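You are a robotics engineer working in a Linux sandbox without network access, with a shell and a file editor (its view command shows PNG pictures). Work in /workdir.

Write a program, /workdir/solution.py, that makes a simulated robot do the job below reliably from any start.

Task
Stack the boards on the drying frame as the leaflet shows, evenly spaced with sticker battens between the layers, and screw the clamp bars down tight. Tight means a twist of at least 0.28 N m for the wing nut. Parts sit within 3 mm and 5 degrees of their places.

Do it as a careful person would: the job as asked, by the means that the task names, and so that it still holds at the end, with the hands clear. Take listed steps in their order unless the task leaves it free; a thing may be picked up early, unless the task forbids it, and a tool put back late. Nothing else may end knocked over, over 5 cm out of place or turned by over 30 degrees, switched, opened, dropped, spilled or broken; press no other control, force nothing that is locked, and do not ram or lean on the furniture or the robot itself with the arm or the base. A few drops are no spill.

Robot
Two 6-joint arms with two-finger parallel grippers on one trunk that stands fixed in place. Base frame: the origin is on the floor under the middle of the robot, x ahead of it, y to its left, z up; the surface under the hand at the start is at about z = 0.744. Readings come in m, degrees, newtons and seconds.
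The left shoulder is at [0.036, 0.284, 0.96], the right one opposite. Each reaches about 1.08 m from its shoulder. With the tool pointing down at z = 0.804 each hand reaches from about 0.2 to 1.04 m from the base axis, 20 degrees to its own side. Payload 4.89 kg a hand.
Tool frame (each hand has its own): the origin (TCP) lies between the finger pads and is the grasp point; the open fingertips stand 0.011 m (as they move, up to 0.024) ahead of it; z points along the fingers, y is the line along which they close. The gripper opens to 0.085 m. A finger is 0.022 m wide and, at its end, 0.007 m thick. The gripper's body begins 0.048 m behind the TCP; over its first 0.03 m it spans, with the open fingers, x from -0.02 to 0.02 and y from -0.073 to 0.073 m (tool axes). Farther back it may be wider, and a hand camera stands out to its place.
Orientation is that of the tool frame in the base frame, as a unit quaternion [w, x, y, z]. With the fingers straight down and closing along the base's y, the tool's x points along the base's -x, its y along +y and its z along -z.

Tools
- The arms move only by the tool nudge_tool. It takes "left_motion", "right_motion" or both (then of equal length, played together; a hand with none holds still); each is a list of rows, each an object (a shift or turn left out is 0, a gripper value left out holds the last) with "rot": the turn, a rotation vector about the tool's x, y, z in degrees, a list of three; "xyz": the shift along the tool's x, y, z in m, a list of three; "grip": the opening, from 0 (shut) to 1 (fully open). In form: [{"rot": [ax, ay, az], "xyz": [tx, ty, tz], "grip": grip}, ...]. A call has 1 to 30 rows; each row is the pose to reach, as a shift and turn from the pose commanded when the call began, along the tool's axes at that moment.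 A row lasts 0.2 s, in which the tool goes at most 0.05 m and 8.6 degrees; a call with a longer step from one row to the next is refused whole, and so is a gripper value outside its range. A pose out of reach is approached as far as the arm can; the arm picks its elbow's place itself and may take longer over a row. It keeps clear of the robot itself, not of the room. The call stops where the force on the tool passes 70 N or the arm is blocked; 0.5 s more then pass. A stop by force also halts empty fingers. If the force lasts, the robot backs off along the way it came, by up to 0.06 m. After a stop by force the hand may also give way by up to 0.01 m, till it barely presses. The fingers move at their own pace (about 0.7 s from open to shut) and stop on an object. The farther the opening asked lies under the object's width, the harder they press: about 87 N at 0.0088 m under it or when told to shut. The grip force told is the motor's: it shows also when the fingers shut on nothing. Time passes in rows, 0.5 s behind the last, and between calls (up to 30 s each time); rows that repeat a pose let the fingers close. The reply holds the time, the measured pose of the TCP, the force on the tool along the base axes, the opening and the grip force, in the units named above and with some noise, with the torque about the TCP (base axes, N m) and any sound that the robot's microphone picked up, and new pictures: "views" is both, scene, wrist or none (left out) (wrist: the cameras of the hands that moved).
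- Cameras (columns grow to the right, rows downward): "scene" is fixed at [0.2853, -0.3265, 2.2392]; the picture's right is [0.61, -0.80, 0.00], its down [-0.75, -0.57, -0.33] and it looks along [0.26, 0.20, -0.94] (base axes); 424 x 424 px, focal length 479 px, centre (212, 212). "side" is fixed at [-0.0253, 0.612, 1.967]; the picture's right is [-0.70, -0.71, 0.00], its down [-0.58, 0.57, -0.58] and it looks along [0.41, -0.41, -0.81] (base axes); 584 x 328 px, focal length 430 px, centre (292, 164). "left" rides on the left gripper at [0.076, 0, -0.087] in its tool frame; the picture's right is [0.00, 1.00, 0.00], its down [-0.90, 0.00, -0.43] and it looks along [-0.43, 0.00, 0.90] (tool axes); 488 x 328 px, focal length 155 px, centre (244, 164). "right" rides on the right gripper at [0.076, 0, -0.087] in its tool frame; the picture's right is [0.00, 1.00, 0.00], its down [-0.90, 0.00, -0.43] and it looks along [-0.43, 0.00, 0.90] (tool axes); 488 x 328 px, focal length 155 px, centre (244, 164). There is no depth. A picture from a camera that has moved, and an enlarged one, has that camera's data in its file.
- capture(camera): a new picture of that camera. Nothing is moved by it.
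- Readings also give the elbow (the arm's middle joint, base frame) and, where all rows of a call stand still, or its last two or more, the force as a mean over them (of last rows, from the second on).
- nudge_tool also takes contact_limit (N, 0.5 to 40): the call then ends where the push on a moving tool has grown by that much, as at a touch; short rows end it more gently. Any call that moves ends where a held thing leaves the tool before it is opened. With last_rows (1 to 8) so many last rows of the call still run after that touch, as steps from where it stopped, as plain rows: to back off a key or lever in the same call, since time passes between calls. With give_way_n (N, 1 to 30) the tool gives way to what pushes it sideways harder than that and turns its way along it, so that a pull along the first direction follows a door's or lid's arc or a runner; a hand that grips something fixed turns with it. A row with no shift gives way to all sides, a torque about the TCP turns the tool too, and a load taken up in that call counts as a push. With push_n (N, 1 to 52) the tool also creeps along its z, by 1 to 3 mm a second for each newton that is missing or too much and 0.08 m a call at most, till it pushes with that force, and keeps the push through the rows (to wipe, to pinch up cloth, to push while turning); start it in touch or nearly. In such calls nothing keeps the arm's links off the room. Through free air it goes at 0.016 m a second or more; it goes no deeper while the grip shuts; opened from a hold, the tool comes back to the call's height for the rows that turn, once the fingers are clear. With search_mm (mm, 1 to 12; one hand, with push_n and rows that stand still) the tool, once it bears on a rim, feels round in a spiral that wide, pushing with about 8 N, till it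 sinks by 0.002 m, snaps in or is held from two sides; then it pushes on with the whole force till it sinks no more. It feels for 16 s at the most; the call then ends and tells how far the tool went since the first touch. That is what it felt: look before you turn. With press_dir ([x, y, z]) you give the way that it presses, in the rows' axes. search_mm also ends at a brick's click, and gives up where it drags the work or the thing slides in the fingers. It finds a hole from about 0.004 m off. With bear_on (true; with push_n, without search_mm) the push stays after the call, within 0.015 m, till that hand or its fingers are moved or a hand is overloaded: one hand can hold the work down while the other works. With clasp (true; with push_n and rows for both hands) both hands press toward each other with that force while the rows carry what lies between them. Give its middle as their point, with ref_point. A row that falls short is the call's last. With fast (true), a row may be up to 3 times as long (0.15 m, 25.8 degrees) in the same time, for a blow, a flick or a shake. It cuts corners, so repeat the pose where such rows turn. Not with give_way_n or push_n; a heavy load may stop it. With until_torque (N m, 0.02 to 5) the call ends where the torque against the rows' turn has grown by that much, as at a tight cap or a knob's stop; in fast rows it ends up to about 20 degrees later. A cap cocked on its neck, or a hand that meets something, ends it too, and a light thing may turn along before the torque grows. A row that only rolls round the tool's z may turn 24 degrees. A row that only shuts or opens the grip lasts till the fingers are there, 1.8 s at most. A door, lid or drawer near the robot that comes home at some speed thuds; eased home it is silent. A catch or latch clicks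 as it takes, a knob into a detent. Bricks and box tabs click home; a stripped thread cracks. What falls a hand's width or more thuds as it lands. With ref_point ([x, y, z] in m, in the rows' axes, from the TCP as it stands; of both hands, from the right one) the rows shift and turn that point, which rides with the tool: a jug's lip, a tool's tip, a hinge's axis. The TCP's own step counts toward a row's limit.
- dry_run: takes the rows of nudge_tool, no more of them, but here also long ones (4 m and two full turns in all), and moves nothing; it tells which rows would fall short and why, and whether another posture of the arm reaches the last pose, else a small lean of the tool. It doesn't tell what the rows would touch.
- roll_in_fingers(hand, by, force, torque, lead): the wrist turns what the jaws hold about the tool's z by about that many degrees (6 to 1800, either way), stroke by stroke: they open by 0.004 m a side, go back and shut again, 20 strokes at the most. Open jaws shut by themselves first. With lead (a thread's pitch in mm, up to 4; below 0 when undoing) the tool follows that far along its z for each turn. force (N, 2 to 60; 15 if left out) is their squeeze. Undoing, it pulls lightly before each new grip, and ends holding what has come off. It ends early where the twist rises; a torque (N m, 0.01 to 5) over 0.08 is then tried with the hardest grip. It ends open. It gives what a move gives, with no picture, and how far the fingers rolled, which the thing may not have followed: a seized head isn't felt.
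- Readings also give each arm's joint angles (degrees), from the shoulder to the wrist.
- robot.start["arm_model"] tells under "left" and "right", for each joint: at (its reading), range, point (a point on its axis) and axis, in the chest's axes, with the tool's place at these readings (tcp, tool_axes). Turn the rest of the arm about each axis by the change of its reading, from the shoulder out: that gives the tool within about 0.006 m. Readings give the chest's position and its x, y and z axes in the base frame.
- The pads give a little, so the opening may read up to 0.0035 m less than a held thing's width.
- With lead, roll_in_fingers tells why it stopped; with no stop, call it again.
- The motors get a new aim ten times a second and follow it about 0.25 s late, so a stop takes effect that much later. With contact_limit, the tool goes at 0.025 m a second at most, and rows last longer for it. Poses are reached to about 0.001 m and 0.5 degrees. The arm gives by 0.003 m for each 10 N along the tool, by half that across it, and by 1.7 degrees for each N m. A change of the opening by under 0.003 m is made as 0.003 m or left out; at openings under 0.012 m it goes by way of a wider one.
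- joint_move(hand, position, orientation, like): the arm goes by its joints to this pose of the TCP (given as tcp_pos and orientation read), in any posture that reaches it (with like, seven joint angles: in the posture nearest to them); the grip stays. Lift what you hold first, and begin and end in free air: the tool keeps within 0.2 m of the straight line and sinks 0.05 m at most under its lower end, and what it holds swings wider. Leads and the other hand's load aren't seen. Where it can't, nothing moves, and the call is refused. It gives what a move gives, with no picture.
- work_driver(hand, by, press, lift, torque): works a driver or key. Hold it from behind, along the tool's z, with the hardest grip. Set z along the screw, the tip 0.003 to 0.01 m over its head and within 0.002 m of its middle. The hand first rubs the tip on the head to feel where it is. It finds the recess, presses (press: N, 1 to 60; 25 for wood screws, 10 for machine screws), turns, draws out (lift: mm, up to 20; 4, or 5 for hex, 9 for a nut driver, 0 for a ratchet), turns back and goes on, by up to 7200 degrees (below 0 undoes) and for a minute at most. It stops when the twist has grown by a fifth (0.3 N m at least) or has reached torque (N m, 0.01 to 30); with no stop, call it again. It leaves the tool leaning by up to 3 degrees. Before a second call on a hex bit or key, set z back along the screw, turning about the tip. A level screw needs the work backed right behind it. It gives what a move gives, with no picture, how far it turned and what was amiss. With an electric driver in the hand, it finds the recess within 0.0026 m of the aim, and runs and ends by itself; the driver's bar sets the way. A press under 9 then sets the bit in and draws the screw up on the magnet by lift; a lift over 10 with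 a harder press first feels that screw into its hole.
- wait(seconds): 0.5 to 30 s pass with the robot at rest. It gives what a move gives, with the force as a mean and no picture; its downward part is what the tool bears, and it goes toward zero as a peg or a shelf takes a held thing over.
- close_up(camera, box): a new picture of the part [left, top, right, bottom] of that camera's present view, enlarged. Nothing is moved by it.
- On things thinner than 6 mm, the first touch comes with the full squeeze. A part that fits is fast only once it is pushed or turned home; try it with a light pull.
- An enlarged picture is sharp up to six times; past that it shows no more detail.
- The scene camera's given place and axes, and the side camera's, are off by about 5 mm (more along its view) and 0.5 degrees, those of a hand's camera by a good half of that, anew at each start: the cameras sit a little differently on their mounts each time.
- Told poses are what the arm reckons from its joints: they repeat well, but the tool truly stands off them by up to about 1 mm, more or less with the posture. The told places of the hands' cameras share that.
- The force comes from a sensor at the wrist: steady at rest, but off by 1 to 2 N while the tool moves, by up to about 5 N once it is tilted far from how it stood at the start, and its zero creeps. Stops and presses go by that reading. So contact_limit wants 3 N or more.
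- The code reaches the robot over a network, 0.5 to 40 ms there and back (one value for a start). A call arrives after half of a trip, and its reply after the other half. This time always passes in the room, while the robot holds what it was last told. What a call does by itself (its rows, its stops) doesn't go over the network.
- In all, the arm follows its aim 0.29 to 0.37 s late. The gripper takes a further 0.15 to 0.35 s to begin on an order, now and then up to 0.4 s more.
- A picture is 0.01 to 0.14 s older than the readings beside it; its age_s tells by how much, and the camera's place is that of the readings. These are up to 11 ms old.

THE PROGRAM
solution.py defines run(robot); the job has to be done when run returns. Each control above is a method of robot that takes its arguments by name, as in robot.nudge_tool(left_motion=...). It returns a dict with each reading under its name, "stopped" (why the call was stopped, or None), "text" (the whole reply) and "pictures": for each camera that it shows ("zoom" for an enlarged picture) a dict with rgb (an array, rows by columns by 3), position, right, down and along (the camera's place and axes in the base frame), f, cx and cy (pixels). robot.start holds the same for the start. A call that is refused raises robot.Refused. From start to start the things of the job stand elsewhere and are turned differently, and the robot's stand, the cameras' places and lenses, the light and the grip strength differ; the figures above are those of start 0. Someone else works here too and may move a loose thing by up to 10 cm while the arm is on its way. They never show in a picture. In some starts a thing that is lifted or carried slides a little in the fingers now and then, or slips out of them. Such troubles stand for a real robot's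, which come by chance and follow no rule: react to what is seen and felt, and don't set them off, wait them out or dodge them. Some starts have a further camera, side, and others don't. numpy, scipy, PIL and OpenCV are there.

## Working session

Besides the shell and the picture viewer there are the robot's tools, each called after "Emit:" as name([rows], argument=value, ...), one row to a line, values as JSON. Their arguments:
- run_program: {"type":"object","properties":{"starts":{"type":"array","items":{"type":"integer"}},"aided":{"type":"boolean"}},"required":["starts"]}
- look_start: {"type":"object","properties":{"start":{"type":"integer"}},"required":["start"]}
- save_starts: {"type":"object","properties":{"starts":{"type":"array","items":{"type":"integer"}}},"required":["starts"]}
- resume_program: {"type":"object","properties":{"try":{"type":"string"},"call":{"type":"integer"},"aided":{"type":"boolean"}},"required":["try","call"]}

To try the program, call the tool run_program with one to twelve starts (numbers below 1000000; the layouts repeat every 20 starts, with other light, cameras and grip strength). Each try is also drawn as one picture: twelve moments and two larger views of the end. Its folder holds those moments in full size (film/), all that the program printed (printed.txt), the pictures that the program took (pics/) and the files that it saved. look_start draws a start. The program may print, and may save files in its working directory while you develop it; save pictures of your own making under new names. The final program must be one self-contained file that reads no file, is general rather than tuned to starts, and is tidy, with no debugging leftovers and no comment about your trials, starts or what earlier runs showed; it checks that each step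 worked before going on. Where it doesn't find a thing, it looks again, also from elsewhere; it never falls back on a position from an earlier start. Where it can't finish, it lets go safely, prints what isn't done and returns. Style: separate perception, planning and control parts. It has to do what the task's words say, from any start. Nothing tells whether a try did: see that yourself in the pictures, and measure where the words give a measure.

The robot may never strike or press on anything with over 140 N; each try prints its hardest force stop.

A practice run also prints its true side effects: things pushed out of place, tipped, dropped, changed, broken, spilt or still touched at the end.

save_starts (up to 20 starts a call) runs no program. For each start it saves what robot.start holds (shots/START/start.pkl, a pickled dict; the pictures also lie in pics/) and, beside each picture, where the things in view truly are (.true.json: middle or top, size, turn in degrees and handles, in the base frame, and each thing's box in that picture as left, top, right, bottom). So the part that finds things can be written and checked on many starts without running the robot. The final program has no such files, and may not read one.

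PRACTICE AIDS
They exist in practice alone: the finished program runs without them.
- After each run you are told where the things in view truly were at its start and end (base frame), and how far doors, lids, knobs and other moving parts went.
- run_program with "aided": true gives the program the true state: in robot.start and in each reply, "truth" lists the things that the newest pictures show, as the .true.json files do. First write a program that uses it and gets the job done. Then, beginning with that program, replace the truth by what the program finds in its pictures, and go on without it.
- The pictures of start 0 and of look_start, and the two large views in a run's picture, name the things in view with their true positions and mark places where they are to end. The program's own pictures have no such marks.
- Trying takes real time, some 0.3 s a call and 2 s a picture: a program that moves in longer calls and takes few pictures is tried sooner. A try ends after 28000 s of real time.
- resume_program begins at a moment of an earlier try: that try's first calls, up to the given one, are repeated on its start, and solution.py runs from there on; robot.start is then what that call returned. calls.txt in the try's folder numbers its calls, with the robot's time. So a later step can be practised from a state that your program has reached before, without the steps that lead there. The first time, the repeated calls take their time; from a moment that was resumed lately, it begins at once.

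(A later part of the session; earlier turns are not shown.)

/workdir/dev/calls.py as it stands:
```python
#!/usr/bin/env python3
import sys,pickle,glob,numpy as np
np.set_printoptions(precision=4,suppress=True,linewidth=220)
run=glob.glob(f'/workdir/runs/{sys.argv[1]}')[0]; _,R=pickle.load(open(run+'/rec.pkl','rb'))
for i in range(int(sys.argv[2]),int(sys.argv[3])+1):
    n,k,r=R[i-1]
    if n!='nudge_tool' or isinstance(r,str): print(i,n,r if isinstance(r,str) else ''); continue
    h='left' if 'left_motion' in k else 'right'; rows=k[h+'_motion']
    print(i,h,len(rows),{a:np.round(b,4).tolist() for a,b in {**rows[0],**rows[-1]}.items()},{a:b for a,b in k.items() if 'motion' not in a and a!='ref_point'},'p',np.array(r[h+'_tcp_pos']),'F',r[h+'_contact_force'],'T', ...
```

```bash
cd /workdir; dev/L 025_start7 500 530; grep -B8 "^ValueError" runs/025_start7/out.txt | head -14; dev/L 025_start14 1255 1411 | grep -v "rolls\|  load" | awk '/EXPB/{p=1} p' | cut -c1-125
```

```text
[502 813s] load 0.92 1.0 [ 0.3 -0.2 0. ]mm [0.11 0.58 1.72]deg gap 0.0408
[502 813s] EXPA True 0.002 0 0.014 True 0.0408
[504 815s] load 0.96 0.99 [0.2 0.1 0.2]mm [-0.02 -0.07 0.06]deg gap 0.0408
[505 815s] put down [0.5032 0.2025 0.7401] [ 0.2648 -0.1664 -0.9498] -69
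[507 819s] load 0.93 1.0 [-0. -0. -0.3]mm [-0.33 0.1 -0.45]deg gap 0.0405
[509 822s] ~ stopped in row 5 (left hand): touch
[510 823s] ~ stopped in row 3 (left hand): touch
[510 823s] down 0.0071 [-0.8 0.4 1.3]
[516 830s] nut [0.74, 0.67] False [0.504 0.195 0.7401] 0.57 [ 0. 1.1 -0.5]mm [-0.09 0. 0. ]deg
[517 830s] nut [0.74, 0.67] True [0.51 0.0926 0.731 ] 0.94 [-0.1 0.1 0. ]mm [0. 0. 0.56]deg
[517 830s] SLOT 15 wing nut
[523 846s] nut [0.71, 0.7, 0.68] True [0.5101 0.0926 0.731 ] 0.98 [-0.1 -0.1 0. ]mm [0. 0. 0.37]deg
[524 846s] grasp 9.21 right [0.0046 0. 0.0288] [ 0.3238 -0.1101 -0.9397] 0.0562 room 0.0103 roll 61
[526 850s] still there 0.92 0.95 [-0.3 0.1 -0.8]mm [0. 0. 0.]deg
[530 857s] load 0.99 0.98 [-0.2 -0.5 -0.6]mm [0.06 0.39 0.58]deg gap 0.042
[780 1129s]   down 0.0001 [0.1 0.6 1.1]
[782 1132s] SETBACK the wing nut could not be turned right side up [0.6016 0.2181 0.7896]
[782 1132s] Traceback (most recent call last):
  File "solution.py", line 1873, in _f
    try: _expA(job)
         ~~~~~^^^^^
  File "solution.py", line 1884, in _expA
    nut=max(lying,key=lambda n:flat_distance(n.pose,b.frame.pose))
ValueError: max() iterable argument is empty
--
[900 1248s]   down -0.0002 [0.9 0.3 0.3]
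[902 1251s] SETBACK the wing nut could not be turned right side up [0.6031 0.2211 0.7896]
[902 1251s] Traceback (most recent call last):
  File "solution.py", line 1873, in _f
[1259 2014s] EXPB 0 -61.07 [-0.3 1.5 -1.2] [-0.25 -0.02 0.05] 0.0543 [ 0.7347 -0.0757 0.9247]
[1260 2074s] ~ fingers rolled: 636.0 | strokes: 5 | stopped: the grip shut on nothing
[1260 2074s] rif {'by': 900, 'force': 30, 'torque': 0.4, 'lead': 1.25} -17.46 [-0.2 0.5 -0.9] [-0.3 -0.07 0.09] 0.0172 [ 0.73
[1260 2074s] {'stopped': 'the grip shut on nothing', 'clock': 2073.8, 'fingers rolled': 636.0, 'strokes': 5, 'pictures': {}}
[1261 2075s] grip -17.46 [-0.3 1.3 -1.5] [-0.18 -0.04 0. ] 0.038 [ 0.7328 -0.0748 0.9214]
[1262 2076s] on -16.99 [ 0. 1. -1.5] [-0.14 0. 0. ] 0.038 [ 0.7328 -0.0748 0.9214]
[1263 2077s] on -16.37 [-0.2 1.2 -1.6] [-0.18 -0.02 -0.01] 0.038 [ 0.7328 -0.0748 0.9215]
[1264 2078s] on -15.93 [-0.2 1.6 -1.9] [-0.23 -0.03 0. ] 0.038 [ 0.7328 -0.0747 0.9215]
[1265 2079s] on -15.46 [-0.3 1.5 -2. ] [-0.21 -0.06 0. ] 0.038 [ 0.7328 -0.0747 0.9215]
[1266 2080s] on -14.87 [ 0.1 2. -2.2] [-0.29 0.01 -0.01] 0.038 [ 0.7328 -0.0747 0.9215]
[1267 2081s] on -14.37 [-0.5 1.1 -1.8] [-0.18 -0.07 -0.01] 0.038 [ 0.7329 -0.0747 0.9215]
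[1268 2082s] on -13.86 [-0.4 1.2 -1.9] [-0.2 -0.05 0. ] 0.038 [ 0.7328 -0.0747 0.9215]
[1269 2082s] on -13.39 [-0.8 1.5 -2. ] [-0.25 -0.12 0.01] 0.038 [ 0.7328 -0.0747 0.9215]
[1270 2083s] off -13.39 [-0.5 1.2 -1.6] [-0.22 -0.06 0.01] 0.038 [ 0.7328 -0.0747 0.9215]
[1271 2084s] off -13.86 [-0.6 1.7 -2.1] [-0.28 -0.07 0.01] 0.038 [ 0.7328 -0.0747 0.9215]
[1272 2085s] off -14.37 [-0.4 1.7 -1.8] [-0.29 -0.03 0.02] 0.038 [ 0.7329 -0.0747 0.9215]
[1273 2086s] off -14.95 [-0.7 1.3 -1.8] [-0.2 -0.08 0.01] 0.038 [ 0.7328 -0.0747 0.9215]
[1274 2087s] off -15.31 [-0.9 1.2 -1.9] [-0.19 -0.08 0.02] 0.038 [ 0.7329 -0.0747 0.9215]
[1275 2088s] off -15.31 [-0.8 1.3 -2.1] [-0.2 -0.09 0.02] 0.038 [ 0.7329 -0.0747 0.9215]
[1276 2089s] off -15.89 [-0.4 1.3 -2. ] [-0.21 -0.02 0. ] 0.038 [ 0.7328 -0.0747 0.9215]
[1277 2090s] off -16.51 [-0.1 1.1 -1.8] [-0.18 0.02 0. ] 0.038 [ 0.7329 -0.0747 0.9215]
[1278 2090s] on -15.89 [-0.3 1.3 -1.2] [-0.19 -0.03 0.01] 0.038 [ 0.7329 -0.0747 0.9215]
[1279 2091s] on -15.42 [-0.5 1.1 -1.9] [-0.16 -0.06 0.02] 0.038 [ 0.7328 -0.0747 0.9215]
[1280 2092s] on -14.58 [-0.2 1.1 -1.6] [-0.15 -0.04 0.03] 0.038 [ 0.7328 -0.0746 0.9215]
[1281 2093s] on -14.11 [-0.4 0.8 -2.2] [-0.12 -0.04 0.02] 0.038 [ 0.7328 -0.0747 0.9215]
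[1282 2094s] on -13.52 [-0.3 0.9 -1.7] [-0.12 -0.03 0. ] 0.038 [ 0.7328 -0.0746 0.9215]
[1283 2095s] on -13.05 [-0.5 1.1 -1.6] [-0.16 -0.06 0. ] 0.038 [ 0.7328 -0.0746 0.9215]
[1284 2096s] on -12.22 [-0.2 1.2 -1.6] [-0.17 -0.02 0. ] 0.038 [ 0.7328 -0.0746 0.9215]
[1285 2097s] on -11.63 [-0.2 1.1 -1.5] [-0.16 -0.03 -0.01] 0.038 [ 0.7328 -0.0746 0.9215]
[1286 2098s] on -11.16 [-0.3 1.4 -1.6] [-0.2 -0.04 0.01] 0.038 [ 0.7328 -0.0746 0.9215]
[1287 2098s] on -10.66 [-0.2 1.3 -1.8] [-0.2 -0.03 0.02] 0.038 [ 0.7328 -0.0746 0.9215]
[1288 2099s] on -9.85 [ 0. 1. -1.7] [-0.13 0. 0.02] 0.038 [ 0.7328 -0.0745 0.9215]
[1289 2100s] on -9.37 [-0.3 0.9 -1.8] [-0.13 -0.04 0.02] 0.038 [ 0.7328 -0.0745 0.9215]
[1294 2107s] frame 0.73 0.81 [-0.6 -0.4 0. ]mm [ 0. 0. -0.]deg
[1295 2107s] nut on rod 0.98 [ 0.3 -0.2 0.3]mm [ 0. 0. -0.27]deg
[1297 2114s] EXPB 1 -83.8 [-0.7 1.3 -1.4] [-0.2 -0.1 0.01] 0.0549 [ 0.5232 -0.0927 0.9248]
[1298 2125s] stroke 116 32.2 [-2.1 5.8 -1.5] [-0.11 -0.09 0.15] 0.0412 [ 0.5227 -0.0914 0.9252]
[1299 2127s] ~ stopped in row 7 (right hand): the held thing left the tool; the commanded pose is now the measured one
[1299 2127s] stroke 58 57.2 [-0.6 1.2 -1.7] [-0.17 -0.08 0.02] 0.0396 [ 0.5234 -0.0928 0.9244]
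[1299 2127s] wound 57.24 [-0.6 1.2 -1.7] [-0.17 -0.08 0.02] 0.0396 [ 0.5234 -0.0928 0.9244]
[1300 2128s] grip 57.23 [-0.4 1.3 -1.8] [-0.19 -0.05 0.01] 0.0396 [ 0.5234 -0.0928 0.9244]
[1301 2129s] on 57.67 [-0.5 1.4 -1.5] [-0.21 -0.05 0.02] 0.0396 [ 0.5234 -0.0928 0.9244]
[1302 2130s] on 58.18 [-0.6 1.2 -1.8] [-0.18 -0.05 0.02] 0.0396 [ 0.5234 -0.0928 0.9244]
[1303 2131s] on 58.65 [-0.6 1.2 -2. ] [-0.19 -0.07 0.02] 0.0396 [ 0.5234 -0.0928 0.9244]
[1304 2132s] on 59.16 [-0.7 1.3 -1.8] [-0.19 -0.08 0.03] 0.0396 [ 0.5234 -0.0928 0.9244]
[1305 2133s] on 59.63 [-0.5 1.2 -1.7] [-0.18 -0.05 0.01] 0.0396 [ 0.5234 -0.0928 0.9244]
[1306 2134s] on 60.1 [-0.6 1.1 -1.8] [-0.17 -0.08 0.01] 0.0396 [ 0.5234 -0.0928 0.9244]
[1307 2134s] on 60.61 [-0.3 0.8 -1.8] [-0.09 -0.04 0. ] 0.0396 [ 0.5234 -0.0928 0.9244]
[1308 2135s] on 61.22 [ 0.1 0.8 -1.9] [-0.1 0.02 0. ] 0.0396 [ 0.5234 -0.0928 0.9244]
[1309 2136s] off 60.62 [ 0.1 0.9 -1.6] [-0.09 0. 0.01] 0.0396 [ 0.5234 -0.0927 0.9244]
[1310 2137s] off 60.61 [-0.3 1. -1.6] [-0.11 -0.04 0.01] 0.0396 [ 0.5234 -0.0928 0.9244]
[1311 2138s] off 60.14 [-0.3 0.8 -1.8] [-0.09 -0.05 0. ] 0.0396 [ 0.5234 -0.0928 0.9244]
[1312 2139s] off 59.64 [ 0. 1.1 -1.9] [-0.13 -0.02 0. ] 0.0396 [ 0.5234 -0.0927 0.9244]
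[1313 2140s] off 59.17 [ 0. 0.8 -1.7] [-0.1 0. 0.01] 0.0396 [ 0.5234 -0.0927 0.9244]
[1314 2141s] off 58.66 [-0.4 1.5 -2.4] [-0.19 -0.07 0.02] 0.0396 [ 0.5233 -0.0927 0.9244]
[1315 2142s] off 58.66 [-0.5 1.4 -1.8] [-0.17 -0.08 0.03] 0.0396 [ 0.5233 -0.0927 0.9244]
[1316 2142s] off 58.19 [-0.4 1.1 -2. ] [-0.15 -0.04 0.01] 0.0396 [ 0.5233 -0.0927 0.9244]
[1317 2143s] on 58.66 [-0.2 1.5 -1.5] [-0.21 0. 0. ] 0.0396 [ 0.5233 -0.0927 0.9244]
[1318 2144s] on 59.17 [-0.3 1. -1.7] [-0.13 -0.05 0.01] 0.0396 [ 0.5233 -0.0927 0.9244]
[1319 2145s] on 59.64 [-0.4 0.6 -1.9] [-0.07 -0.06 0.02] 0.0396 [ 0.5233 -0.0927 0.9244]
[1320 2146s] on 60.15 [-0.2 1.1 -1.5] [-0.15 -0.02 -0.01] 0.0396 [ 0.5233 -0.0927 0.9244]
[1321 2147s] on 61.09 [-0.2 0.9 -2. ] [-0.12 -0.02 0. ] 0.0396 [ 0.5233 -0.0927 0.9244]
[1322 2148s] on 61.6 [-0.7 1.3 -1.9] [-0.19 -0.1 0.01] 0.0396 [ 0.5233 -0.0927 0.9244]
[1323 2149s] on 62.07 [ 0. 0.9 -1.5] [-0.14 0. 0.02] 0.0396 [ 0.5233 -0.0927 0.9244]
[1324 2150s] on 62.58 [-0.6 1. -1.5] [-0.16 -0.09 0.01] 0.0396 [ 0.5233 -0.0927 0.9244]
[1325 2150s] on 63.52 [ 0. 1.1 -1.8] [-0.17 -0.01 0.02] 0.0396 [ 0.5233 -0.0927 0.9244]
[1326 2151s] on 63.93 [-0.2 1.1 -1.8] [-0.17 -0.03 0.01] 0.0396 [ 0.5233 -0.0926 0.9244]
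[1327 2152s] on 64.54 [-0.3 1.3 -1.7] [-0.2 -0.04 0.02] 0.0396 [ 0.5233 -0.0927 0.9244]
[1328 2153s] on 65.01 [-0.1 1.3 -1.8] [-0.2 -0.02 0.01] 0.0396 [ 0.5233 -0.0927 0.9244]
[1334 2170s] frame 0.83 0.94 [0. 1.2 0. ]mm [0. 0. 0.01]deg
[1335 2170s] nut on rod 0.96 [-0.5 0.3 -0.1]mm [ 0. 0. -2.73]deg
[1337 2175s] EXPB 2 1.46 [-0.6 0.6 0.4] [-0.07 -0.07 0.02] 0.0543 [0.715 0.144 0.9244]
[1338 2181s] stroke 88 89.8 [-0.3 0.2 3. ] [-0.03 -0.03 0.08] 0.042 [0.715 0.1441 0.9242]
[1340 2193s] stroke 116 25.7 [-0.4 -0.9 -0.1] [ 0.09 -0.15 0.17] 0.042 [0.7149 0.1442 0.9238]
[1341 2200s] ~ stopped in row 15 (left hand): the torque grew by the amount asked; the commanded pose is now the measured one
[1341 2200s] stroke 64 79.8 [-0.4 0.7 0.3] [ 0.08 -0.06 -0.39] 0.042 [0.7149 0.1442 0.9236]
[1341 2200s] wound 79.79 [-0.4 0.7 0.3] [ 0.08 -0.06 -0.39] 0.042 [0.7149 0.1442 0.9236]
[1342 2201s] grip 79.06 [-0.9 0.2 -0.1] [-0.02 -0.13 -0.01] 0.042 [0.7149 0.1442 0.9236]
[1343 2202s] on 79.06 [-0.8 0.4 0.1] [-0.03 -0.09 0.22] 0.042 [0.7149 0.1442 0.9236]
[1344 2203s] on 79.39 [-0.9 -0.1 -0.1] [ 0.03 -0.13 0.2 ] 0.042 [0.7149 0.1442 0.9236]
[1345 2204s] on 79.87 [-0.7 0.1 -0.1] [ 0. -0.08 0.27] 0.042 [0.7149 0.1442 0.9236]
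[1346 2205s] on 80.52 [-0.8 -0.4 -0.3] [-0.01 -0.1 0.27] 0.042 [0.7149 0.1442 0.9236]
[1347 2206s] on 80.84 [-0.8 0.2 -0.1] [-0.02 -0.08 0.23] 0.042 [0.7149 0.1442 0.9236]
[1348 2207s] on 81.41 [-1.2 -0.3 -0.2] [ 0.05 -0.16 0.25] 0.042 [0.7149 0.1442 0.9236]
[1349 2208s] on 81.9 [-0.9 -0.1 -0.1] [ 0. -0.12 0.28] 0.042 [0.7149 0.1442 0.9236]
[1350 2208s] on 82.56 [-0.7 -0.2 0.1] [-0.02 -0.09 0.3 ] 0.042 [0.7149 0.1442 0.9236]
[1351 2209s] off 82.55 [-0.7 0.1 -0.1] [ 0.08 -0.14 0.01] 0.042 [0.7149 0.1442 0.9236]
[1352 2210s] off 82.39 [-0.7 0. 0.1] [-0.03 -0.07 -0.1 ] 0.042 [0.7149 0.1442 0.9236]
[1353 2211s] off 81.98 [-0.7 0. 0. ] [ 0.03 -0.1 -0.11] 0.042 [0.7149 0.1442 0.9236]
[1354 2212s] off 81.58 [-0.9 0.3 -0.1] [-0.03 -0.11 -0.13] 0.042 [0.7149 0.1442 0.9236]
[1355 2213s] off 81.33 [-0.9 0. -0.4] [-0.01 -0.11 -0.11] 0.042 [0.7149 0.1442 0.9236]
[1356 2214s] off 80.84 [-0.6 0.2 0. ] [-0.01 -0.08 -0.14] 0.042 [0.7149 0.1442 0.9236]
[1357 2215s] off 80.52 [-0.6 0.4 -0.2] [ 0.08 -0.08 -0.1 ] 0.042 [0.7149 0.1442 0.9236]
[1358 2216s] off 80.03 [-0.7 -0.3 0.1] [-0.02 -0.1 -0.15] 0.042 [0.7149 0.1442 0.9236]
[1359 2216s] on 79.87 [-0.9 -0.4 0. ] [ 0.03 -0.11 0.01] 0.042 [0.7149 0.1442 0.9236]
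[1360 2217s] on 80.52 [-0.9 0.4 0.4] [ 0. -0.1 0.29] 0.042 [0.7149 0.1442 0.9236]
[1361 2218s] on 81.09 [-0.7 0.1 0. ] [ 0. -0.08 0.28] 0.042 [0.7149 0.1442 0.9236]
[1362 2219s] on 81.65 [-0.8 0.2 0. ] [-0.06 -0.09 0.29] 0.042 [0.7149 0.1442 0.9236]
[1363 2220s] on 82.22 [-0.6 -0.1 -0.2] [ 0. -0.09 0.28] 0.042 [0.7149 0.1442 0.9236]
[1364 2221s] on 82.93 [-1.3 -0.1 -0.1] [ 0.02 -0.15 0.29] 0.042 [0.7149 0.1442 0.9236]
[1365 2222s] on 83.58 [-1. 0. 0.1] [ 0.06 -0.11 0.29] 0.042 [0.7149 0.1443 0.9236]
[1366 2223s] on 84.15 [-1. 0. -0.1] [-0.02 -0.11 0.31] 0.042 [0.7149 0.1443 0.9236]
[1367 2224s] on 84.8 [-1. 0.1 0.2] [-0.02 -0.1 0.3 ] 0.042 [0.7149 0.1443 0.9236]
[1368 2224s] on 85.37 [-0.7 -0.2 -0.2] [ 0.03 -0.09 0.31] 0.042 [0.7149 0.1443 0.9236]
[1369 2225s] on 85.86 [-0.6 -0.2 -0.1] [ 0.02 -0.06 0.3 ] 0.042 [0.7149 0.1443 0.9236]
[1370 2226s] on 86.5 [-0.8 -0.1 -0.1] [-0.02 -0.08 0.32] 0.042 [0.7149 0.1443 0.9236]
[1375 2233s] frame 0.79 0.88 [-0.8 -0.1 0. ]mm [ 0. 0. -0.08]deg
[1376 2233s] nut on rod 0.98 [-0.1 -0.6 0.1]mm [ 0. 0. -3.31]deg
[1378 2241s] EXPB 3 -42.89 [-0.5 -0.3 0.9] [ 0.04 -0.07 0.03] 0.0543 [0.5055 0.1276 0.9242]
[1379 2264s] ~ fingers rolled: 45.0 | strokes: 1 | stopped: the grip shut on nothing
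[1379 2264s] rif {'by': 900, 'force': 30, 'torque': 0.4, 'lead': 1.25} -45.83 [ 0.5 -1.4 0.4] [-0.05 -0.05 -0.04] 0.0172 [0.5
[1379 2264s] {'stopped': 'the grip shut on nothing', 'clock': 2263.8, 'fingers rolled': 45.0, 'strokes': 1, 'pictures': {}}
[1380 2265s] grip -45.83 [-0.2 0.4 0.2] [-0.03 0. 0.01] 0.0387 [0.5056 0.1278 0.9206]
[1381 2266s] on -45.36 [-0.3 0.4 0.4] [-0.05 -0.02 0.01] 0.0387 [0.5056 0.1278 0.9206]
[1382 2267s] on -44.89 [-0.5 0.5 0.6] [-0.06 -0.05 0. ] 0.0387 [0.5055 0.1278 0.9206]
[1383 2268s] on -44.31 [-0.4 0.6 0.4] [-0.07 -0.04 0.01] 0.0387 [0.5055 0.1278 0.9206]
[1384 2269s] on -43.83 [-0.4 0.8 0. ] [-0.09 -0.04 0.01] 0.0387 [0.5055 0.1278 0.9206]
[1385 2270s] on -43.36 [-0.6 0.4 0.2] [-0.05 -0.06 0. ] 0.0387 [0.5055 0.1278 0.9207]
[1386 2271s] on -42.89 [-0.5 0.5 0.3] [-0.07 -0.05 0.01] 0.0387 [0.5055 0.1278 0.9206]
[1387 2272s] on -42.32 [-0.7 0.6 0.3] [-0.07 -0.08 0. ] 0.0387 [0.5055 0.1277 0.9206]
[1388 2272s] on -41.87 [-0.8 0.4 0. ] [-0.05 -0.09 0. ] 0.0387 [0.5054 0.1277 0.9207]
[1389 2273s] off -42.34 [-0.7 0.5 0.1] [-0.05 -0.09 0. ] 0.0387 [0.5054 0.1277 0.9207]
[1390 2274s] off -42.34 [-0.6 0.4 0.2] [-0.04 -0.07 0. ] 0.0387 [0.5054 0.1277 0.9207]
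[1391 2275s] off -42.79 [-0.4 0.5 0.1] [-0.06 -0.04 0. ] 0.0387 [0.5054 0.1277 0.9207]
[1392 2276s] off -43.38 [-0.6 0.4 0.3] [-0.05 -0.07 0.01] 0.0387 [0.5054 0.1277 0.9207]
[1393 2277s] off -43.85 [-0.9 0.3 0.4] [-0.03 -0.09 0.01] 0.0387 [0.5054 0.1277 0.9207]
[1394 2278s] off -44.32 [-0.9 -0.1 0.1] [ 0.02 -0.1 0.01] 0.0387 [0.5054 0.1277 0.9207]
[1395 2279s] off -44.32 [-0.9 0.3 0.1] [-0.03 -0.1 0.01] 0.0387 [0.5054 0.1277 0.9207]
[1396 2280s] off -44.8 [-1.1 0.2 -0.3] [-0.02 -0.14 0.01] 0.0387 [0.5053 0.1277 0.9207]
[1397 2280s] on -44.32 [-1. 0.4 0.1] [-0.04 -0.11 0. ] 0.0387 [0.5053 0.1277 0.9207]
[1398 2281s] on -43.85 [-0.9 0.3 0.1] [-0.02 -0.09 0. ] 0.0387 [0.5053 0.1277 0.9207]
[1399 2282s] on -43.38 [-0.9 0.4 0.2] [-0.05 -0.11 0.02] 0.0387 [0.5053 0.1277 0.9207]
[1400 2283s] on -42.8 [-1. 0.3 -0.1] [-0.03 -0.12 0.01] 0.0387 [0.5053 0.1277 0.9207]
[1401 2284s] on -42.0 [-0.8 0.4 0.2] [-0.04 -0.09 0.02] 0.0387 [0.5053 0.1276 0.9207]
[1402 2285s] on -41.53 [-0.9 0.4 0. ] [-0.03 -0.11 0.02] 0.0387 [0.5052 0.1276 0.9207]
[1403 2286s] on -40.95 [-0.7 0.3 -0.2] [-0.01 -0.09 0.02] 0.0387 [0.5052 0.1276 0.9207]
[1404 2287s] on -40.14 [-0.9 0.7 0. ] [-0.08 -0.11 0.01] 0.0387 [0.5052 0.1276 0.9207]
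[1405 2288s] on -39.67 [-1.2 0.1 0. ] [ 0. -0.15 0.01] 0.0387 [0.5052 0.1276 0.9207]
[1406 2288s] on -39.19 [-1. 0.3 0.1] [-0.02 -0.13 0.01] 0.0387 [0.5052 0.1276 0.9207]
[1407 2289s] on -38.61 [-1.2 0.3 0.4] [-0.02 -0.15 0.02] 0.0387 [0.5051 0.1276 0.9208]
[1408 2290s] on -37.93 [-0.9 0.4 0.1] [-0.04 -0.11 0.01] 0.0387 [0.5051 0.1275 0.9208]
[1410 2293s] GIVEUP end of experiment
[1411 2299s] END real 1901 cpu 82
```

```bash
cd /workdir; dev/L 025_start7 530 625 | grep -v "~ stopped"; python3 dev/calls.py 025_start14 1298 1299;  python3 dev/calls.py 025_start14 1340 1341
```

```text
[530 857s] load 0.99 0.98 [-0.2 -0.5 -0.6]mm [0.06 0.39 0.58]deg gap 0.042
[532 864s] load 0.98 0.97 [-0. 0.3 0.1]mm [ 0.16 0.14 -0.32]deg gap 0.042
[533 864s] put down [0.6002 0.2124 0.731 ] [ 0.3344 0.0016 -0.9424] 43
[535 867s] load 0.97 1.0 [ 0.2 -0. 0.5]mm [ 0.03 -0.01 -0.02]deg gap 0.042
[537 870s] down 0.0 [0.8 0. 0.6]
[544 889s] nut [0.83, 0.71] True [0.6004 0.2129 0.731 ] 1.0 [ 0.1 -0.1 0. ]mm [0. 0. 0.26]deg
[546 889s] ~ right hand would fall short: row 27, 28, 29, 30 (row 27: the arm would meet the other arm; short by 0.034 m and 4.0 degrees; no clear posture reaches the las
[547 889s] ~ right hand would fall short: row 27, 28, 29, 30 (row 27: the arm would meet the other arm; short by 0.034 m and 0.0 degrees; no clear posture reaches the las
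[548 889s] ~ right hand would fall short: row 27, 28, 29, 30 (row 27: the arm would meet the other arm; short by 0.034 m and 4.0 degrees; no clear posture reaches the las
[549 889s] ~ right hand would fall short: row 27, 28, 29, 30 (row 27: the arm would meet the other arm; short by 0.034 m and 0.0 degrees; no clear posture reaches the las
[549 889s] grasp 8.02 left [0. 0. 0.0302] [ 0. 0. -1.] 0.0562 room 0.025 roll -7
[551 892s] still there 0.96 0.97 [ 0.5 0.1 -1. ]mm [0. 0. 0.]deg
[555 898s] load 0.97 0.98 [-0.3 0.4 -0. ]mm [-0.07 -0.35 -0.16]deg gap 0.042
[557 900s] load 0.97 1.0 [ 0.3 -0.3 -0.1]mm [0.13 0.06 0.03]deg gap 0.042
[558 900s] put down [0.6007 0.2128 0.731 ] [-0.0031 -0.001 -1. ] -8
[560 903s] load 0.97 0.98 [ 0. -0. 0.]mm [-0.27 -0.2 -0.12]deg gap 0.042
[562 907s] down -0.0001 [0.2 0.4 0.7]
[568 913s] nut [0.83, 0.7] True [0.6008 0.2133 0.731 ] 1.0 [ 0.1 -0.1 0. ]mm [ 0. 0. -0.02]deg
[570 913s] ~ right hand would fall short: row 27, 28, 29, 30 (row 27: the arm would meet the other arm; short by 0.034 m and 4.0 degrees; no clear posture reaches the las
[571 913s] ~ right hand would fall short: row 27, 28, 29, 30 (row 27: the arm would meet the other arm; short by 0.034 m and 0.0 degrees; no clear posture reaches the las
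[572 913s] ~ right hand would fall short: row 27, 28, 29, 30 (row 27: the arm would meet the other arm; short by 0.034 m and 4.0 degrees; no clear posture reaches the las
[573 913s] ~ right hand would fall short: row 27, 28, 29, 30 (row 27: the arm would meet the other arm; short by 0.034 m and 0.0 degrees; no clear posture reaches the las
[573 913s] grasp 8.02 left [0. 0. 0.0302] [ 0. 0. -1.] 0.0562 room 0.025 roll -8
[575 916s] still there 0.95 0.94 [ 0.6 -0.4 -1.1]mm [0. 0. 0.]deg
[579 922s] load 0.96 0.98 [-0.2 0.4 -0. ]mm [-0.25 -0.34 -0.06]deg gap 0.042
[581 924s] load 0.97 1.0 [ 0.1 -0.1 -0.4]mm [0.19 0.05 0.07]deg gap 0.042
[582 924s] put down [0.6009 0.2133 0.731 ] [-0.0031 0.0052 -1. ] -8
[584 927s] load 0.97 0.98 [-0.1 0.2 0.3]mm [-0.17 -0.1 -0.08]deg gap 0.042
[586 930s] down 0.0 [ 0.5 0.7 -0.6]
[592 937s] nut [0.83, 0.65] True [0.6006 0.214 0.731 ] 1.0 [ 0.1 -0.1 0. ]mm [ 0. 0. -0.02]deg
[594 937s] ~ right hand would fall short: row 27, 28, 29, 30 (row 27: the arm would meet the other arm; short by 0.034 m and 4.0 degrees; no clear posture reaches the las
[595 937s] ~ right hand would fall short: row 27, 28, 29, 30 (row 27: the arm would meet the other arm; short by 0.034 m and 0.0 degrees; no clear posture reaches the las
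[596 937s] ~ right hand would fall short: row 27, 28, 29, 30 (row 27: the arm would meet the other arm; short by 0.034 m and 4.0 degrees; no clear posture reaches the las
[597 937s] ~ right hand would fall short: row 27, 28, 29, 30 (row 27: the arm would meet the other arm; short by 0.034 m and 0.0 degrees; no clear posture reaches the las
[597 937s] grasp 8.02 left [0. 0. 0.0302] [-0. 0. -1.] 0.0562 room 0.025 roll -8
[599 940s] still there 0.96 0.95 [ 0.5 0. -0.9]mm [0. 0. 0.]deg
[603 946s] load 0.96 0.97 [ 0. 0.4 -0.1]mm [-0.27 -0.3 -0.14]deg gap 0.042
[605 948s] load 0.97 1.0 [ 0.2 -0.2 0.3]mm [ 0.44 -0.05 0.22]deg gap 0.042
[606 948s] put down [0.6014 0.2146 0.731 ] [-0.0081 -0.0029 -1. ] -7
[608 951s] load 0.97 0.98 [ 0.1 0.2 -0.4]mm [-0.41 -0.01 -0.3 ]deg gap 0.042
[610 955s] down 0.0 [ 0.2 0.8 -0.2]
[616 961s] nut [0.8, 0.65] True [0.6008 0.2151 0.731 ] 1.0 [-0. -0. 0.]mm [ 0. 0. -0.11]deg
[618 961s] ~ right hand would fall short: row 27, 28, 29, 30 (row 27: the arm would meet the other arm; short by 0.034 m and 4.0 degrees; no clear posture reaches the las
[619 961s] ~ right hand would fall short: row 27, 28, 29, 30 (row 27: the arm would meet the other arm; short by 0.034 m and 0.0 degrees; no clear posture reaches the las
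[620 961s] ~ right hand would fall short: row 27, 28, 29, 30 (row 27: the arm would meet the other arm; short by 0.034 m and 4.0 degrees; no clear posture reaches the las
[621 961s] ~ right hand would fall short: row 27, 28, 29, 30 (row 27: the arm would meet the other arm; short by 0.034 m and 0.0 degrees; no clear posture reaches the las
[621 961s] grasp 8.02 left [0. 0. 0.0302] [ 0. 0. -1.] 0.0562 room 0.025 roll -7
[623 964s] still there 0.97 0.99 [ 1. -0. -1.]mm [0. 0. 0.]deg
1298 right 30 {'grip': 0.4612, 'rot': [0.0, 0.0, 116.0], 'xyz': [0.0, 0.0, 0.0004]} {'until_torque': 0.4} p [ 0.5227 -0.0914  0.9252] F [-2.1, 5.8, -1.5] T [-0.11, -0.09, 0.15] gap 0.0412 19.3 
1299 right 15 {'rot': [0.0, 0.0, 57.8572], 'xyz': [0.0, 0.0, 0.0002]} {'until_torque': 0.4} p [ 0.5234 -0.0928  0.9244] F [-0.6, 1.2, -1.7] T [-0.17, -0.08, 0.02] gap 0.0396 0.0 stopped in row 7 (right hand):
1340 left 30 {'grip': 0.4376, 'rot': [0.0, 0.0, 116.0], 'xyz': [0.0, 0.0, 0.0004]} {'until_torque': 0.4} p [0.7149 0.1442 0.9238] F [-0.4, -0.9, -0.1] T [0.09, -0.15, 0.17] gap 0.042 30.0 
1341 left 16 {'rot': [0.0, 0.0, 64.0], 'xyz': [0.0, 0.0, 0.0002]} {'until_torque': 0.4} p [0.7149 0.1442 0.9236] F [-0.4, 0.7, 0.3] T [0.08, -0.06, -0.39] gap 0.042 29.5 stopped in row 15 (left hand):
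```

```bash
cd /workdir && ls src dev runs 2>/dev/null && wc -l src/* && cat src/a_head.py src/b_geom.py src/c_models.py
```

```text
dev:
L
base0.py
base1.py
build.sh
calls.py
col.py
debug.py
e1.py
e2.py
e3.py
e4.py
e5.py
e6.py
e7.py
ed.py
m1.py
m2.py
m3.py
m4.py
m5.py
meas.py
mont.py
off.py
pic.py
r1.py
r2.py
r3.py
r4.py
replay.py
resume.py
rv.py
t1.py
t10.py
t11.py
t2.py
t2b.py
t3.py
t4.py
t5.py
t6.py
t7.py
t8.py
t9.py

runs:
002_start2
003_start2
004_start2
004_start3
004_start6
005_start2
006_start2
007_start2
010_start21
010_start24
010_start26
010_start27
010_start28
010_start30
010_start31
010_start33
010_start34
010_start35
010_start39
010_start53
011_start2
012_start2
013_start2
014_start2
015_start2
016_start2
017_start2
018_start2
019_start2
020_start2
021_start2
022_start2
023_start0
023_start1
023_start4
023_start5
024_start2
025_start14
025_start7
025_start8
025_start9

src:
a_head.py
b_geom.py
c_models.py
d_see.py
e_find.py
f_plan.py
g_control.py
h_scout.py
i_job.py
   16 src/a_head.py
  161 src/b_geom.py
  180 src/c_models.py
  180 src/d_see.py
  284 src/e_find.py
  300 src/f_plan.py
  218 src/g_control.py
  221 src/h_scout.py
  267 src/i_job.py
 1827 total
"""Build the drying stack: boards, sticker battens, clamp bars and wing nuts.

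The file has five parts: geometry and models, perception, planning, control, and the job itself.
Lengths are in metres and angles in degrees; a pose is a 4 x 4 matrix.
"""
import copy
import itertools
from dataclasses import dataclass
from functools import lru_cache

import cv2
import numpy as np
from scipy import ndimage
from scipy.spatial.distance import cdist
from scipy.spatial.transform import Rotation


# ======================================================================================
# Geometry
# ======================================================================================

UP = np.array([0.0, 0.0, 1.0])


def make_pose(position=(0, 0, 0), axes=None):
    pose = np.eye(4)
    pose[:3, 3] = position
    if axes is not None:
        pose[:3, :3] = axes
    return pose


def shift(x=0.0, y=0.0, z=0.0):
    return make_pose((x, y, z))


def turn(x=0.0, y=0.0, z=0.0):
    """The pose that turns by a rotation vector."""
    return make_pose(axes=cv2.Rodrigues(np.radians([x, y, z]))[0])


def step_pose(step):
    """The pose for three shifts and three turns."""
    return shift(*step[:3]) @ turn(*step[3:])


def turn_about(point, rotation):
    return shift(*point) @ turn(*rotation) @ shift(*-point)


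def inverse(pose):
    return make_pose(-pose[:3, :3].T @ pose[:3, 3], pose[:3, :3].T)


def apply(pose, points):
    return np.asarray(points) @ pose[:3, :3].T + pose[:3, 3]


def rotation_vector(pose):
    return np.degrees(Rotation.from_matrix(pose[:3, :3]).as_rotvec())


def heading(vector):
    return np.degrees(np.arctan2(vector[1], vector[0]))


def wrap(angle, period=360.0):
    return (angle + period / 2) % period - period / 2


def unit(vector):
    return vector / np.maximum(np.linalg.norm(vector, axis=-1, keepdims=True), 1e-12)


def angle_between(a, b):
    return np.degrees(np.arccos(np.clip(unit(a) @ unit(b), -1, 1)))


def swing_between(a, b):
    """The rotation vector that takes one direction to another."""
    return angle_between(a, b) * unit(np.cross(a, b))


def flat_distance(a, b):
    """The distance of two poses, seen from above."""
    return np.linalg.norm(a[:2, 3] - b[:2, 3])


def circle(radius, centre=(0, 0), count=24):
    angles = np.arange(count) * 2 * np.pi / count
    return np.c_[np.cos(angles), np.sin(angles)] * radius + centre


class Prism:
    """A convex outline (anticlockwise), drawn out along z and then posed."""

    def __init__(self, outline, bottom, top, pose=np.eye(4), round_wall=False):
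        outline = np.asarray(outline, float)
        count = len(outline)
        low = apply(pose, np.c_[outline, np.full(count, bottom)])
        high = apply(pose, np.c_[outline, np.full(count, top)])
        axis = pose[:3, 2]
        walls = unit(np.cross(np.roll(low, -1, 0) - low, axis))
        self.corners = np.vstack([low, high])
        self.normals = np.vstack([walls, -axis, axis])
        self.offsets = np.r_[(walls * low).sum(1), -axis @ low[0], axis @ high[0]]
        self.edges = []  # start, end, the normals of both faces, seen only as an outline
        for i in range(count):
            after = (i + 1) % count
            self.edges += [(low[i], low[after], walls[i], -axis, False),
                           (high[i], high[after], walls[i], axis, False),
                           (low[i], high[i], walls[i - 1], walls[i], round_wall)]

    def clearance(self, points):
        """A lower bound for each point's distance; negative inside."""
        return (points @ self.normals.T - self.offsets).max(1)

    def hides(self, points, eye, margin):
        """Which points have the prism, grown by the margin, between them and the eye."""
        outside = points @ self.normals.T - self.offsets - margin
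        slope = (eye - points) @ self.normals.T
        slope = np.where(np.abs(slope) < 1e-12, 1e-12, slope)
        crossing = -outside / slope
        enter = np.where(slope < 0, crossing, 0).max(1)
        leave = np.where(slope > 0, crossing, 1).min(1)
        return enter < leave


def block(x, y, z, pose=np.eye(4)):
    """A box, from its three (low, high) spans."""
    return Prism([(x[0], y[0]), (x[1], y[0]), (x[1], y[1]), (x[0], y[1])], *z, pose)


def cylinder(radius, z, centre=(0, 0), pose=np.eye(4), count=24):
    return Prism(circle(radius, centre, count), *z, pose, round_wall=True)


def span(size, middle=0.0):
    return middle - size / 2, middle + size / 2


def hole_rim(radius, centre, z, normal):
    """The edges of a round hole in a level face."""
    ring = np.c_[circle(radius, centre), np.full(24, z)]
    return [(a, b, normal, normal, False) for a, b in zip(ring, np.roll(ring, -1, 0))]


class Shape:
    """A rigid thing made of prisms, with points spread along its edges."""

    def __init__(self, prisms, rims=(), spacing=0.005):
        self.prisms = prisms
        self.corners = np.vstack([prism.corners for prism in prisms])
        rows = []
        for start, end, face_a, face_b, outline in itertools.chain(rims, *(p.edges for p in prisms)):
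            length = np.linalg.norm(end - start)
            count = int(max(1, length / spacing, min(16, 2.5 * length / spacing)))
            for share in (np.arange(count) + 0.5) / count:
                rows.append(np.r_[start + share * (end - start), (end - start) / length, face_a, face_b, outline])
        rows = np.array(rows)
        self.points, self.tangents, self.face_a, self.face_b = np.split(rows[:, :12], 4, axis=1)
        self.outline_only = rows[:, 12] > 0

    def clearance(self, points):
        return np.min([prism.clearance(points) for prism in self.prisms], axis=0)

    def hides(self, points, eye, margin):
        return np.any([prism.hides(points, eye, margin) for prism in self.prisms], axis=0)

    def edges_seen_from(self, eye):
        """The indices of the edge points that show from a place in the shape's own frame."""
        rays = unit(eye - self.points)
        facing_a, facing_b = (rays * self.face_a).sum(1), (rays * self.face_b).sum(1)
        plain = np.maximum(facing_a, facing_b) > 0.3  # the edges of a face that is only grazed run together
        index = np.flatnonzero(np.where(self.outline_only, facing_a * facing_b < 0, plain))
        return index[~self.hides(self.points[index], eye, -1e-4)]



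# ======================================================================================
# Models
# ======================================================================================

ROD_X, ROD_Y, ROD_TOP = 0.110, 0.105, 0.160  # in the frame's axes: x along the boards, z from the table
RODS = [(x, y) for x in (-ROD_X, ROD_X) for y in (-ROD_Y, ROD_Y)]
STRIP_Y, STRIP_WIDTH, STRIP_TOP = 0.080, 0.040, 0.010
BEARER_TOP = 0.046
BOARD_PITCH = 0.062
BOSS_RADIUS, BOSS_HEIGHT = 0.0091, 0.011
WING = np.array([(7.4, 2.5), (11.1, 2.5), (21.1, 11.8), (21.1, 18.9), (18.3, 21.7), (12.2, 20.8), (6.2, 11)]) / 1000
THREAD_PITCH = 0.00125
FULL_GAP = 0.085
ROUGH_TABLE_HEIGHT = 0.744


@dataclass(frozen=True, eq=False)
class Kind:
    """A sort of part. Its origin is the middle of its underside; its length runs along x, its width along y."""
    name: str
    length: float
    width: float
    height: float
    shape: Shape
    wood: str = ""


@dataclass(eq=False)
class Body:
    shape: Shape
    pose: np.ndarray
    kind: Kind = None

    @property
    def position(self):
        return self.pose[:3, 3]

    @property
    def middle(self):
        return apply(self.pose, (0, 0, self.kind.height / 2))

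    @property
    def corners(self):
        return apply(self.pose, self.shape.corners)

    @property
    def points(self):
        return apply(self.pose, self.shape.points)

    def carried_by(self, pose):
        """This body, given in the axes of something that has that pose."""
        return self.at(pose @ self.pose)

    def at(self, pose):
        return Body(self.shape, pose, self.kind)

    def clearance(self, points):
        return self.shape.clearance(apply(inverse(self.pose), points))

    def hides(self, points, eye, margin):
        back = inverse(self.pose)
        return self.shape.hides(apply(back, points), apply(back, eye), margin)


def part(kind, pose):
    return Body(kind.shape, pose, kind)


def timber_kind(name, wood, length, width, height, holes=()):
    rims = [edge for x in holes for edge in hole_rim(0.005, (x, 0), height, UP)]
    return Kind(name, length, width, height, Shape([block(span(length), span(width), (0, height))], rims), wood)


def nut_kind():
    wings = [Prism(WING, -0.0016, 0.0016, turn(z=side) @ turn(x=90)) for side in (-90, 90)]
    rims = hole_rim(0.0042, (0, 0), BOSS_HEIGHT, UP) + hole_rim(0.0042, (0, 0), 0, -UP)
    shape = Shape([cylinder(BOSS_RADIUS, (0, BOSS_HEIGHT))] + wings, rims, spacing=0.004)
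    return Kind("wing nut", 2 * BOSS_RADIUS, 2 * WING[:, 0].max(), WING[:, 1].max(), shape)


def frame_shape():
    prisms = [block(span(0.30), span(STRIP_WIDTH, y), (0, STRIP_TOP)) for y in (-STRIP_Y, STRIP_Y)]
    prisms += [block(span(0.04, x), span(0.25), (STRIP_TOP, BEARER_TOP)) for x in (-ROD_X, ROD_X)]
    for rod in RODS:
        prisms += [cylinder(0.004, (BEARER_TOP, ROD_TOP - 0.002), rod, count=12),
                   cylinder(0.003, (ROD_TOP - 0.002, ROD_TOP), rod, count=12)]
    return Shape(prisms)


def fingertip(gap):
    """How far the fingertips stand ahead of the TCP at an opening."""
    return np.sqrt(0.0572 ** 2 - (gap / 2 - 0.005) ** 2) - 0.0327


@lru_cache(maxsize=64)
def jaws_shape(gap):
    tip, pad = fingertip(gap), gap / 2
    finger = [(pad, tip - 0.045), (pad + 0.033, tip - 0.045), (pad + 0.013, tip - 0.005), (pad, tip - 0.005)]
    links = [(0.005, -0.082), (0.069, -0.082), (pad + 0.033, tip - 0.045), (pad, tip - 0.045)]
    prisms = [block(span(0.04), span(0.05), (-0.082, -0.05))]
    for side in (turn(z=-90) @ turn(x=90), turn(z=90) @ turn(x=90)):
        prisms += [block((pad, pad + 0.008), (tip - 0.038, tip), span(0.022), side),
                   Prism(finger, -0.009, 0.009, side), Prism(links, -0.02, 0.02, side)]
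    return Shape(prisms, spacing=0.008)


DARK, ORANGE, PALE = (timber_kind(f"{wood} board", wood, 0.30, 0.042, 0.018) for wood in ("dark", "orange", "pale"))
BATTEN = timber_kind("sticker batten", "pale", 0.25, 0.024, 0.014, holes=(-ROD_Y, ROD_Y))
BAR = timber_kind("clamp bar", "dark", 0.25, 0.032, 0.022, holes=(-ROD_Y, ROD_Y))
BOARDS = (DARK, ORANGE, PALE)
NUT = nut_kind()
FRAME = frame_shape()
ROD_TIP = Shape([cylinder(0.004, (-0.008, -0.0025)), cylinder(0.003, (-0.0001, 0))], spacing=0.002)
HOUSING = Shape([block((-0.054, 0.038), span(0.076), (-0.15, -0.084)),  # the gripper's motor and the hand camera
                 block((0.066, 0.099), span(0.028), (-0.125, -0.085))], spacing=0.008)


def leaflet_slots():
    """The parts in the leaflet's order, posed in the frame's axes."""
    slots, height = [], BEARER_TOP
    for kind in (DARK, BATTEN, ORANGE, BATTEN, PALE, BAR):
        if kind in BOARDS:
            slots += [part(kind, shift(0, y, height)) for y in (0, BOARD_PITCH, -BOARD_PITCH)]
        else:
            slots += [part(kind, shift(x, 0, height) @ turn(z=90)) for x in (-ROD_X, ROD_X)]
        height += kind.height
    return slots + [part(NUT, shift(*rod, height)) for rod in RODS]


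SLOTS = leaflet_slots()


@lru_cache(maxsize=4)
def stack_shape(slots):
    """The frame with the timber in those slots, as one rigid thing."""
    return Shape(FRAME.prisms + [block(span(slot.kind.length), span(slot.kind.width), (0, slot.kind.height), slot.pose)
                                 for slot in slots if slot.kind is not NUT])


class Bench:
    """What is known of the work: the frame, the part in each filled slot (in the frame's axes), the loose parts."""

    def __init__(self):
        self.frame, self.table = None, ROUGH_TABLE_HEIGHT
        self.filled, self.loose = {}, []
        self.strays = []  # parts that fell or lie out of place, each where it was last seen
        self.outline = None  # round the piece of the table that has been seen to bear things
        self.misses = []  # the tool poses of picks that failed

    @property
    def stack(self):
        return [self.frame] + [body.carried_by(self.frame.pose) for body in self.filled.values()]

    @property
    def open_slots(self):
        return [slot for slot in SLOTS if slot not in self.filled]

    @property
    def ceiling(self):
        return self.table + ROD_TOP + 0.03

    def target(self, slot):
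        return slot.carried_by(self.frame.pose)

    def neighbours(self, body):
        return self.stack + [other for other in self.loose
                             if other is not body and flat_distance(other.pose, body.pose) < 0.45]

    def forget(self, body):
        self.loose = [other for other in self.loose if other is not body]
        self.strays = [other for other in self.strays if other is not body]

    def misses_on(self, body):
        return sum(body.clearance(apply(pose, [(0, 0, 0.015)]))[0] < 0.01 for pose in self.misses)

    def margin_of(self, points):
        """How far some points stay inside the outline."""
        return min(cv2.pointPolygonTest(self.outline, point[:2].tolist(), True) for point in points)
```

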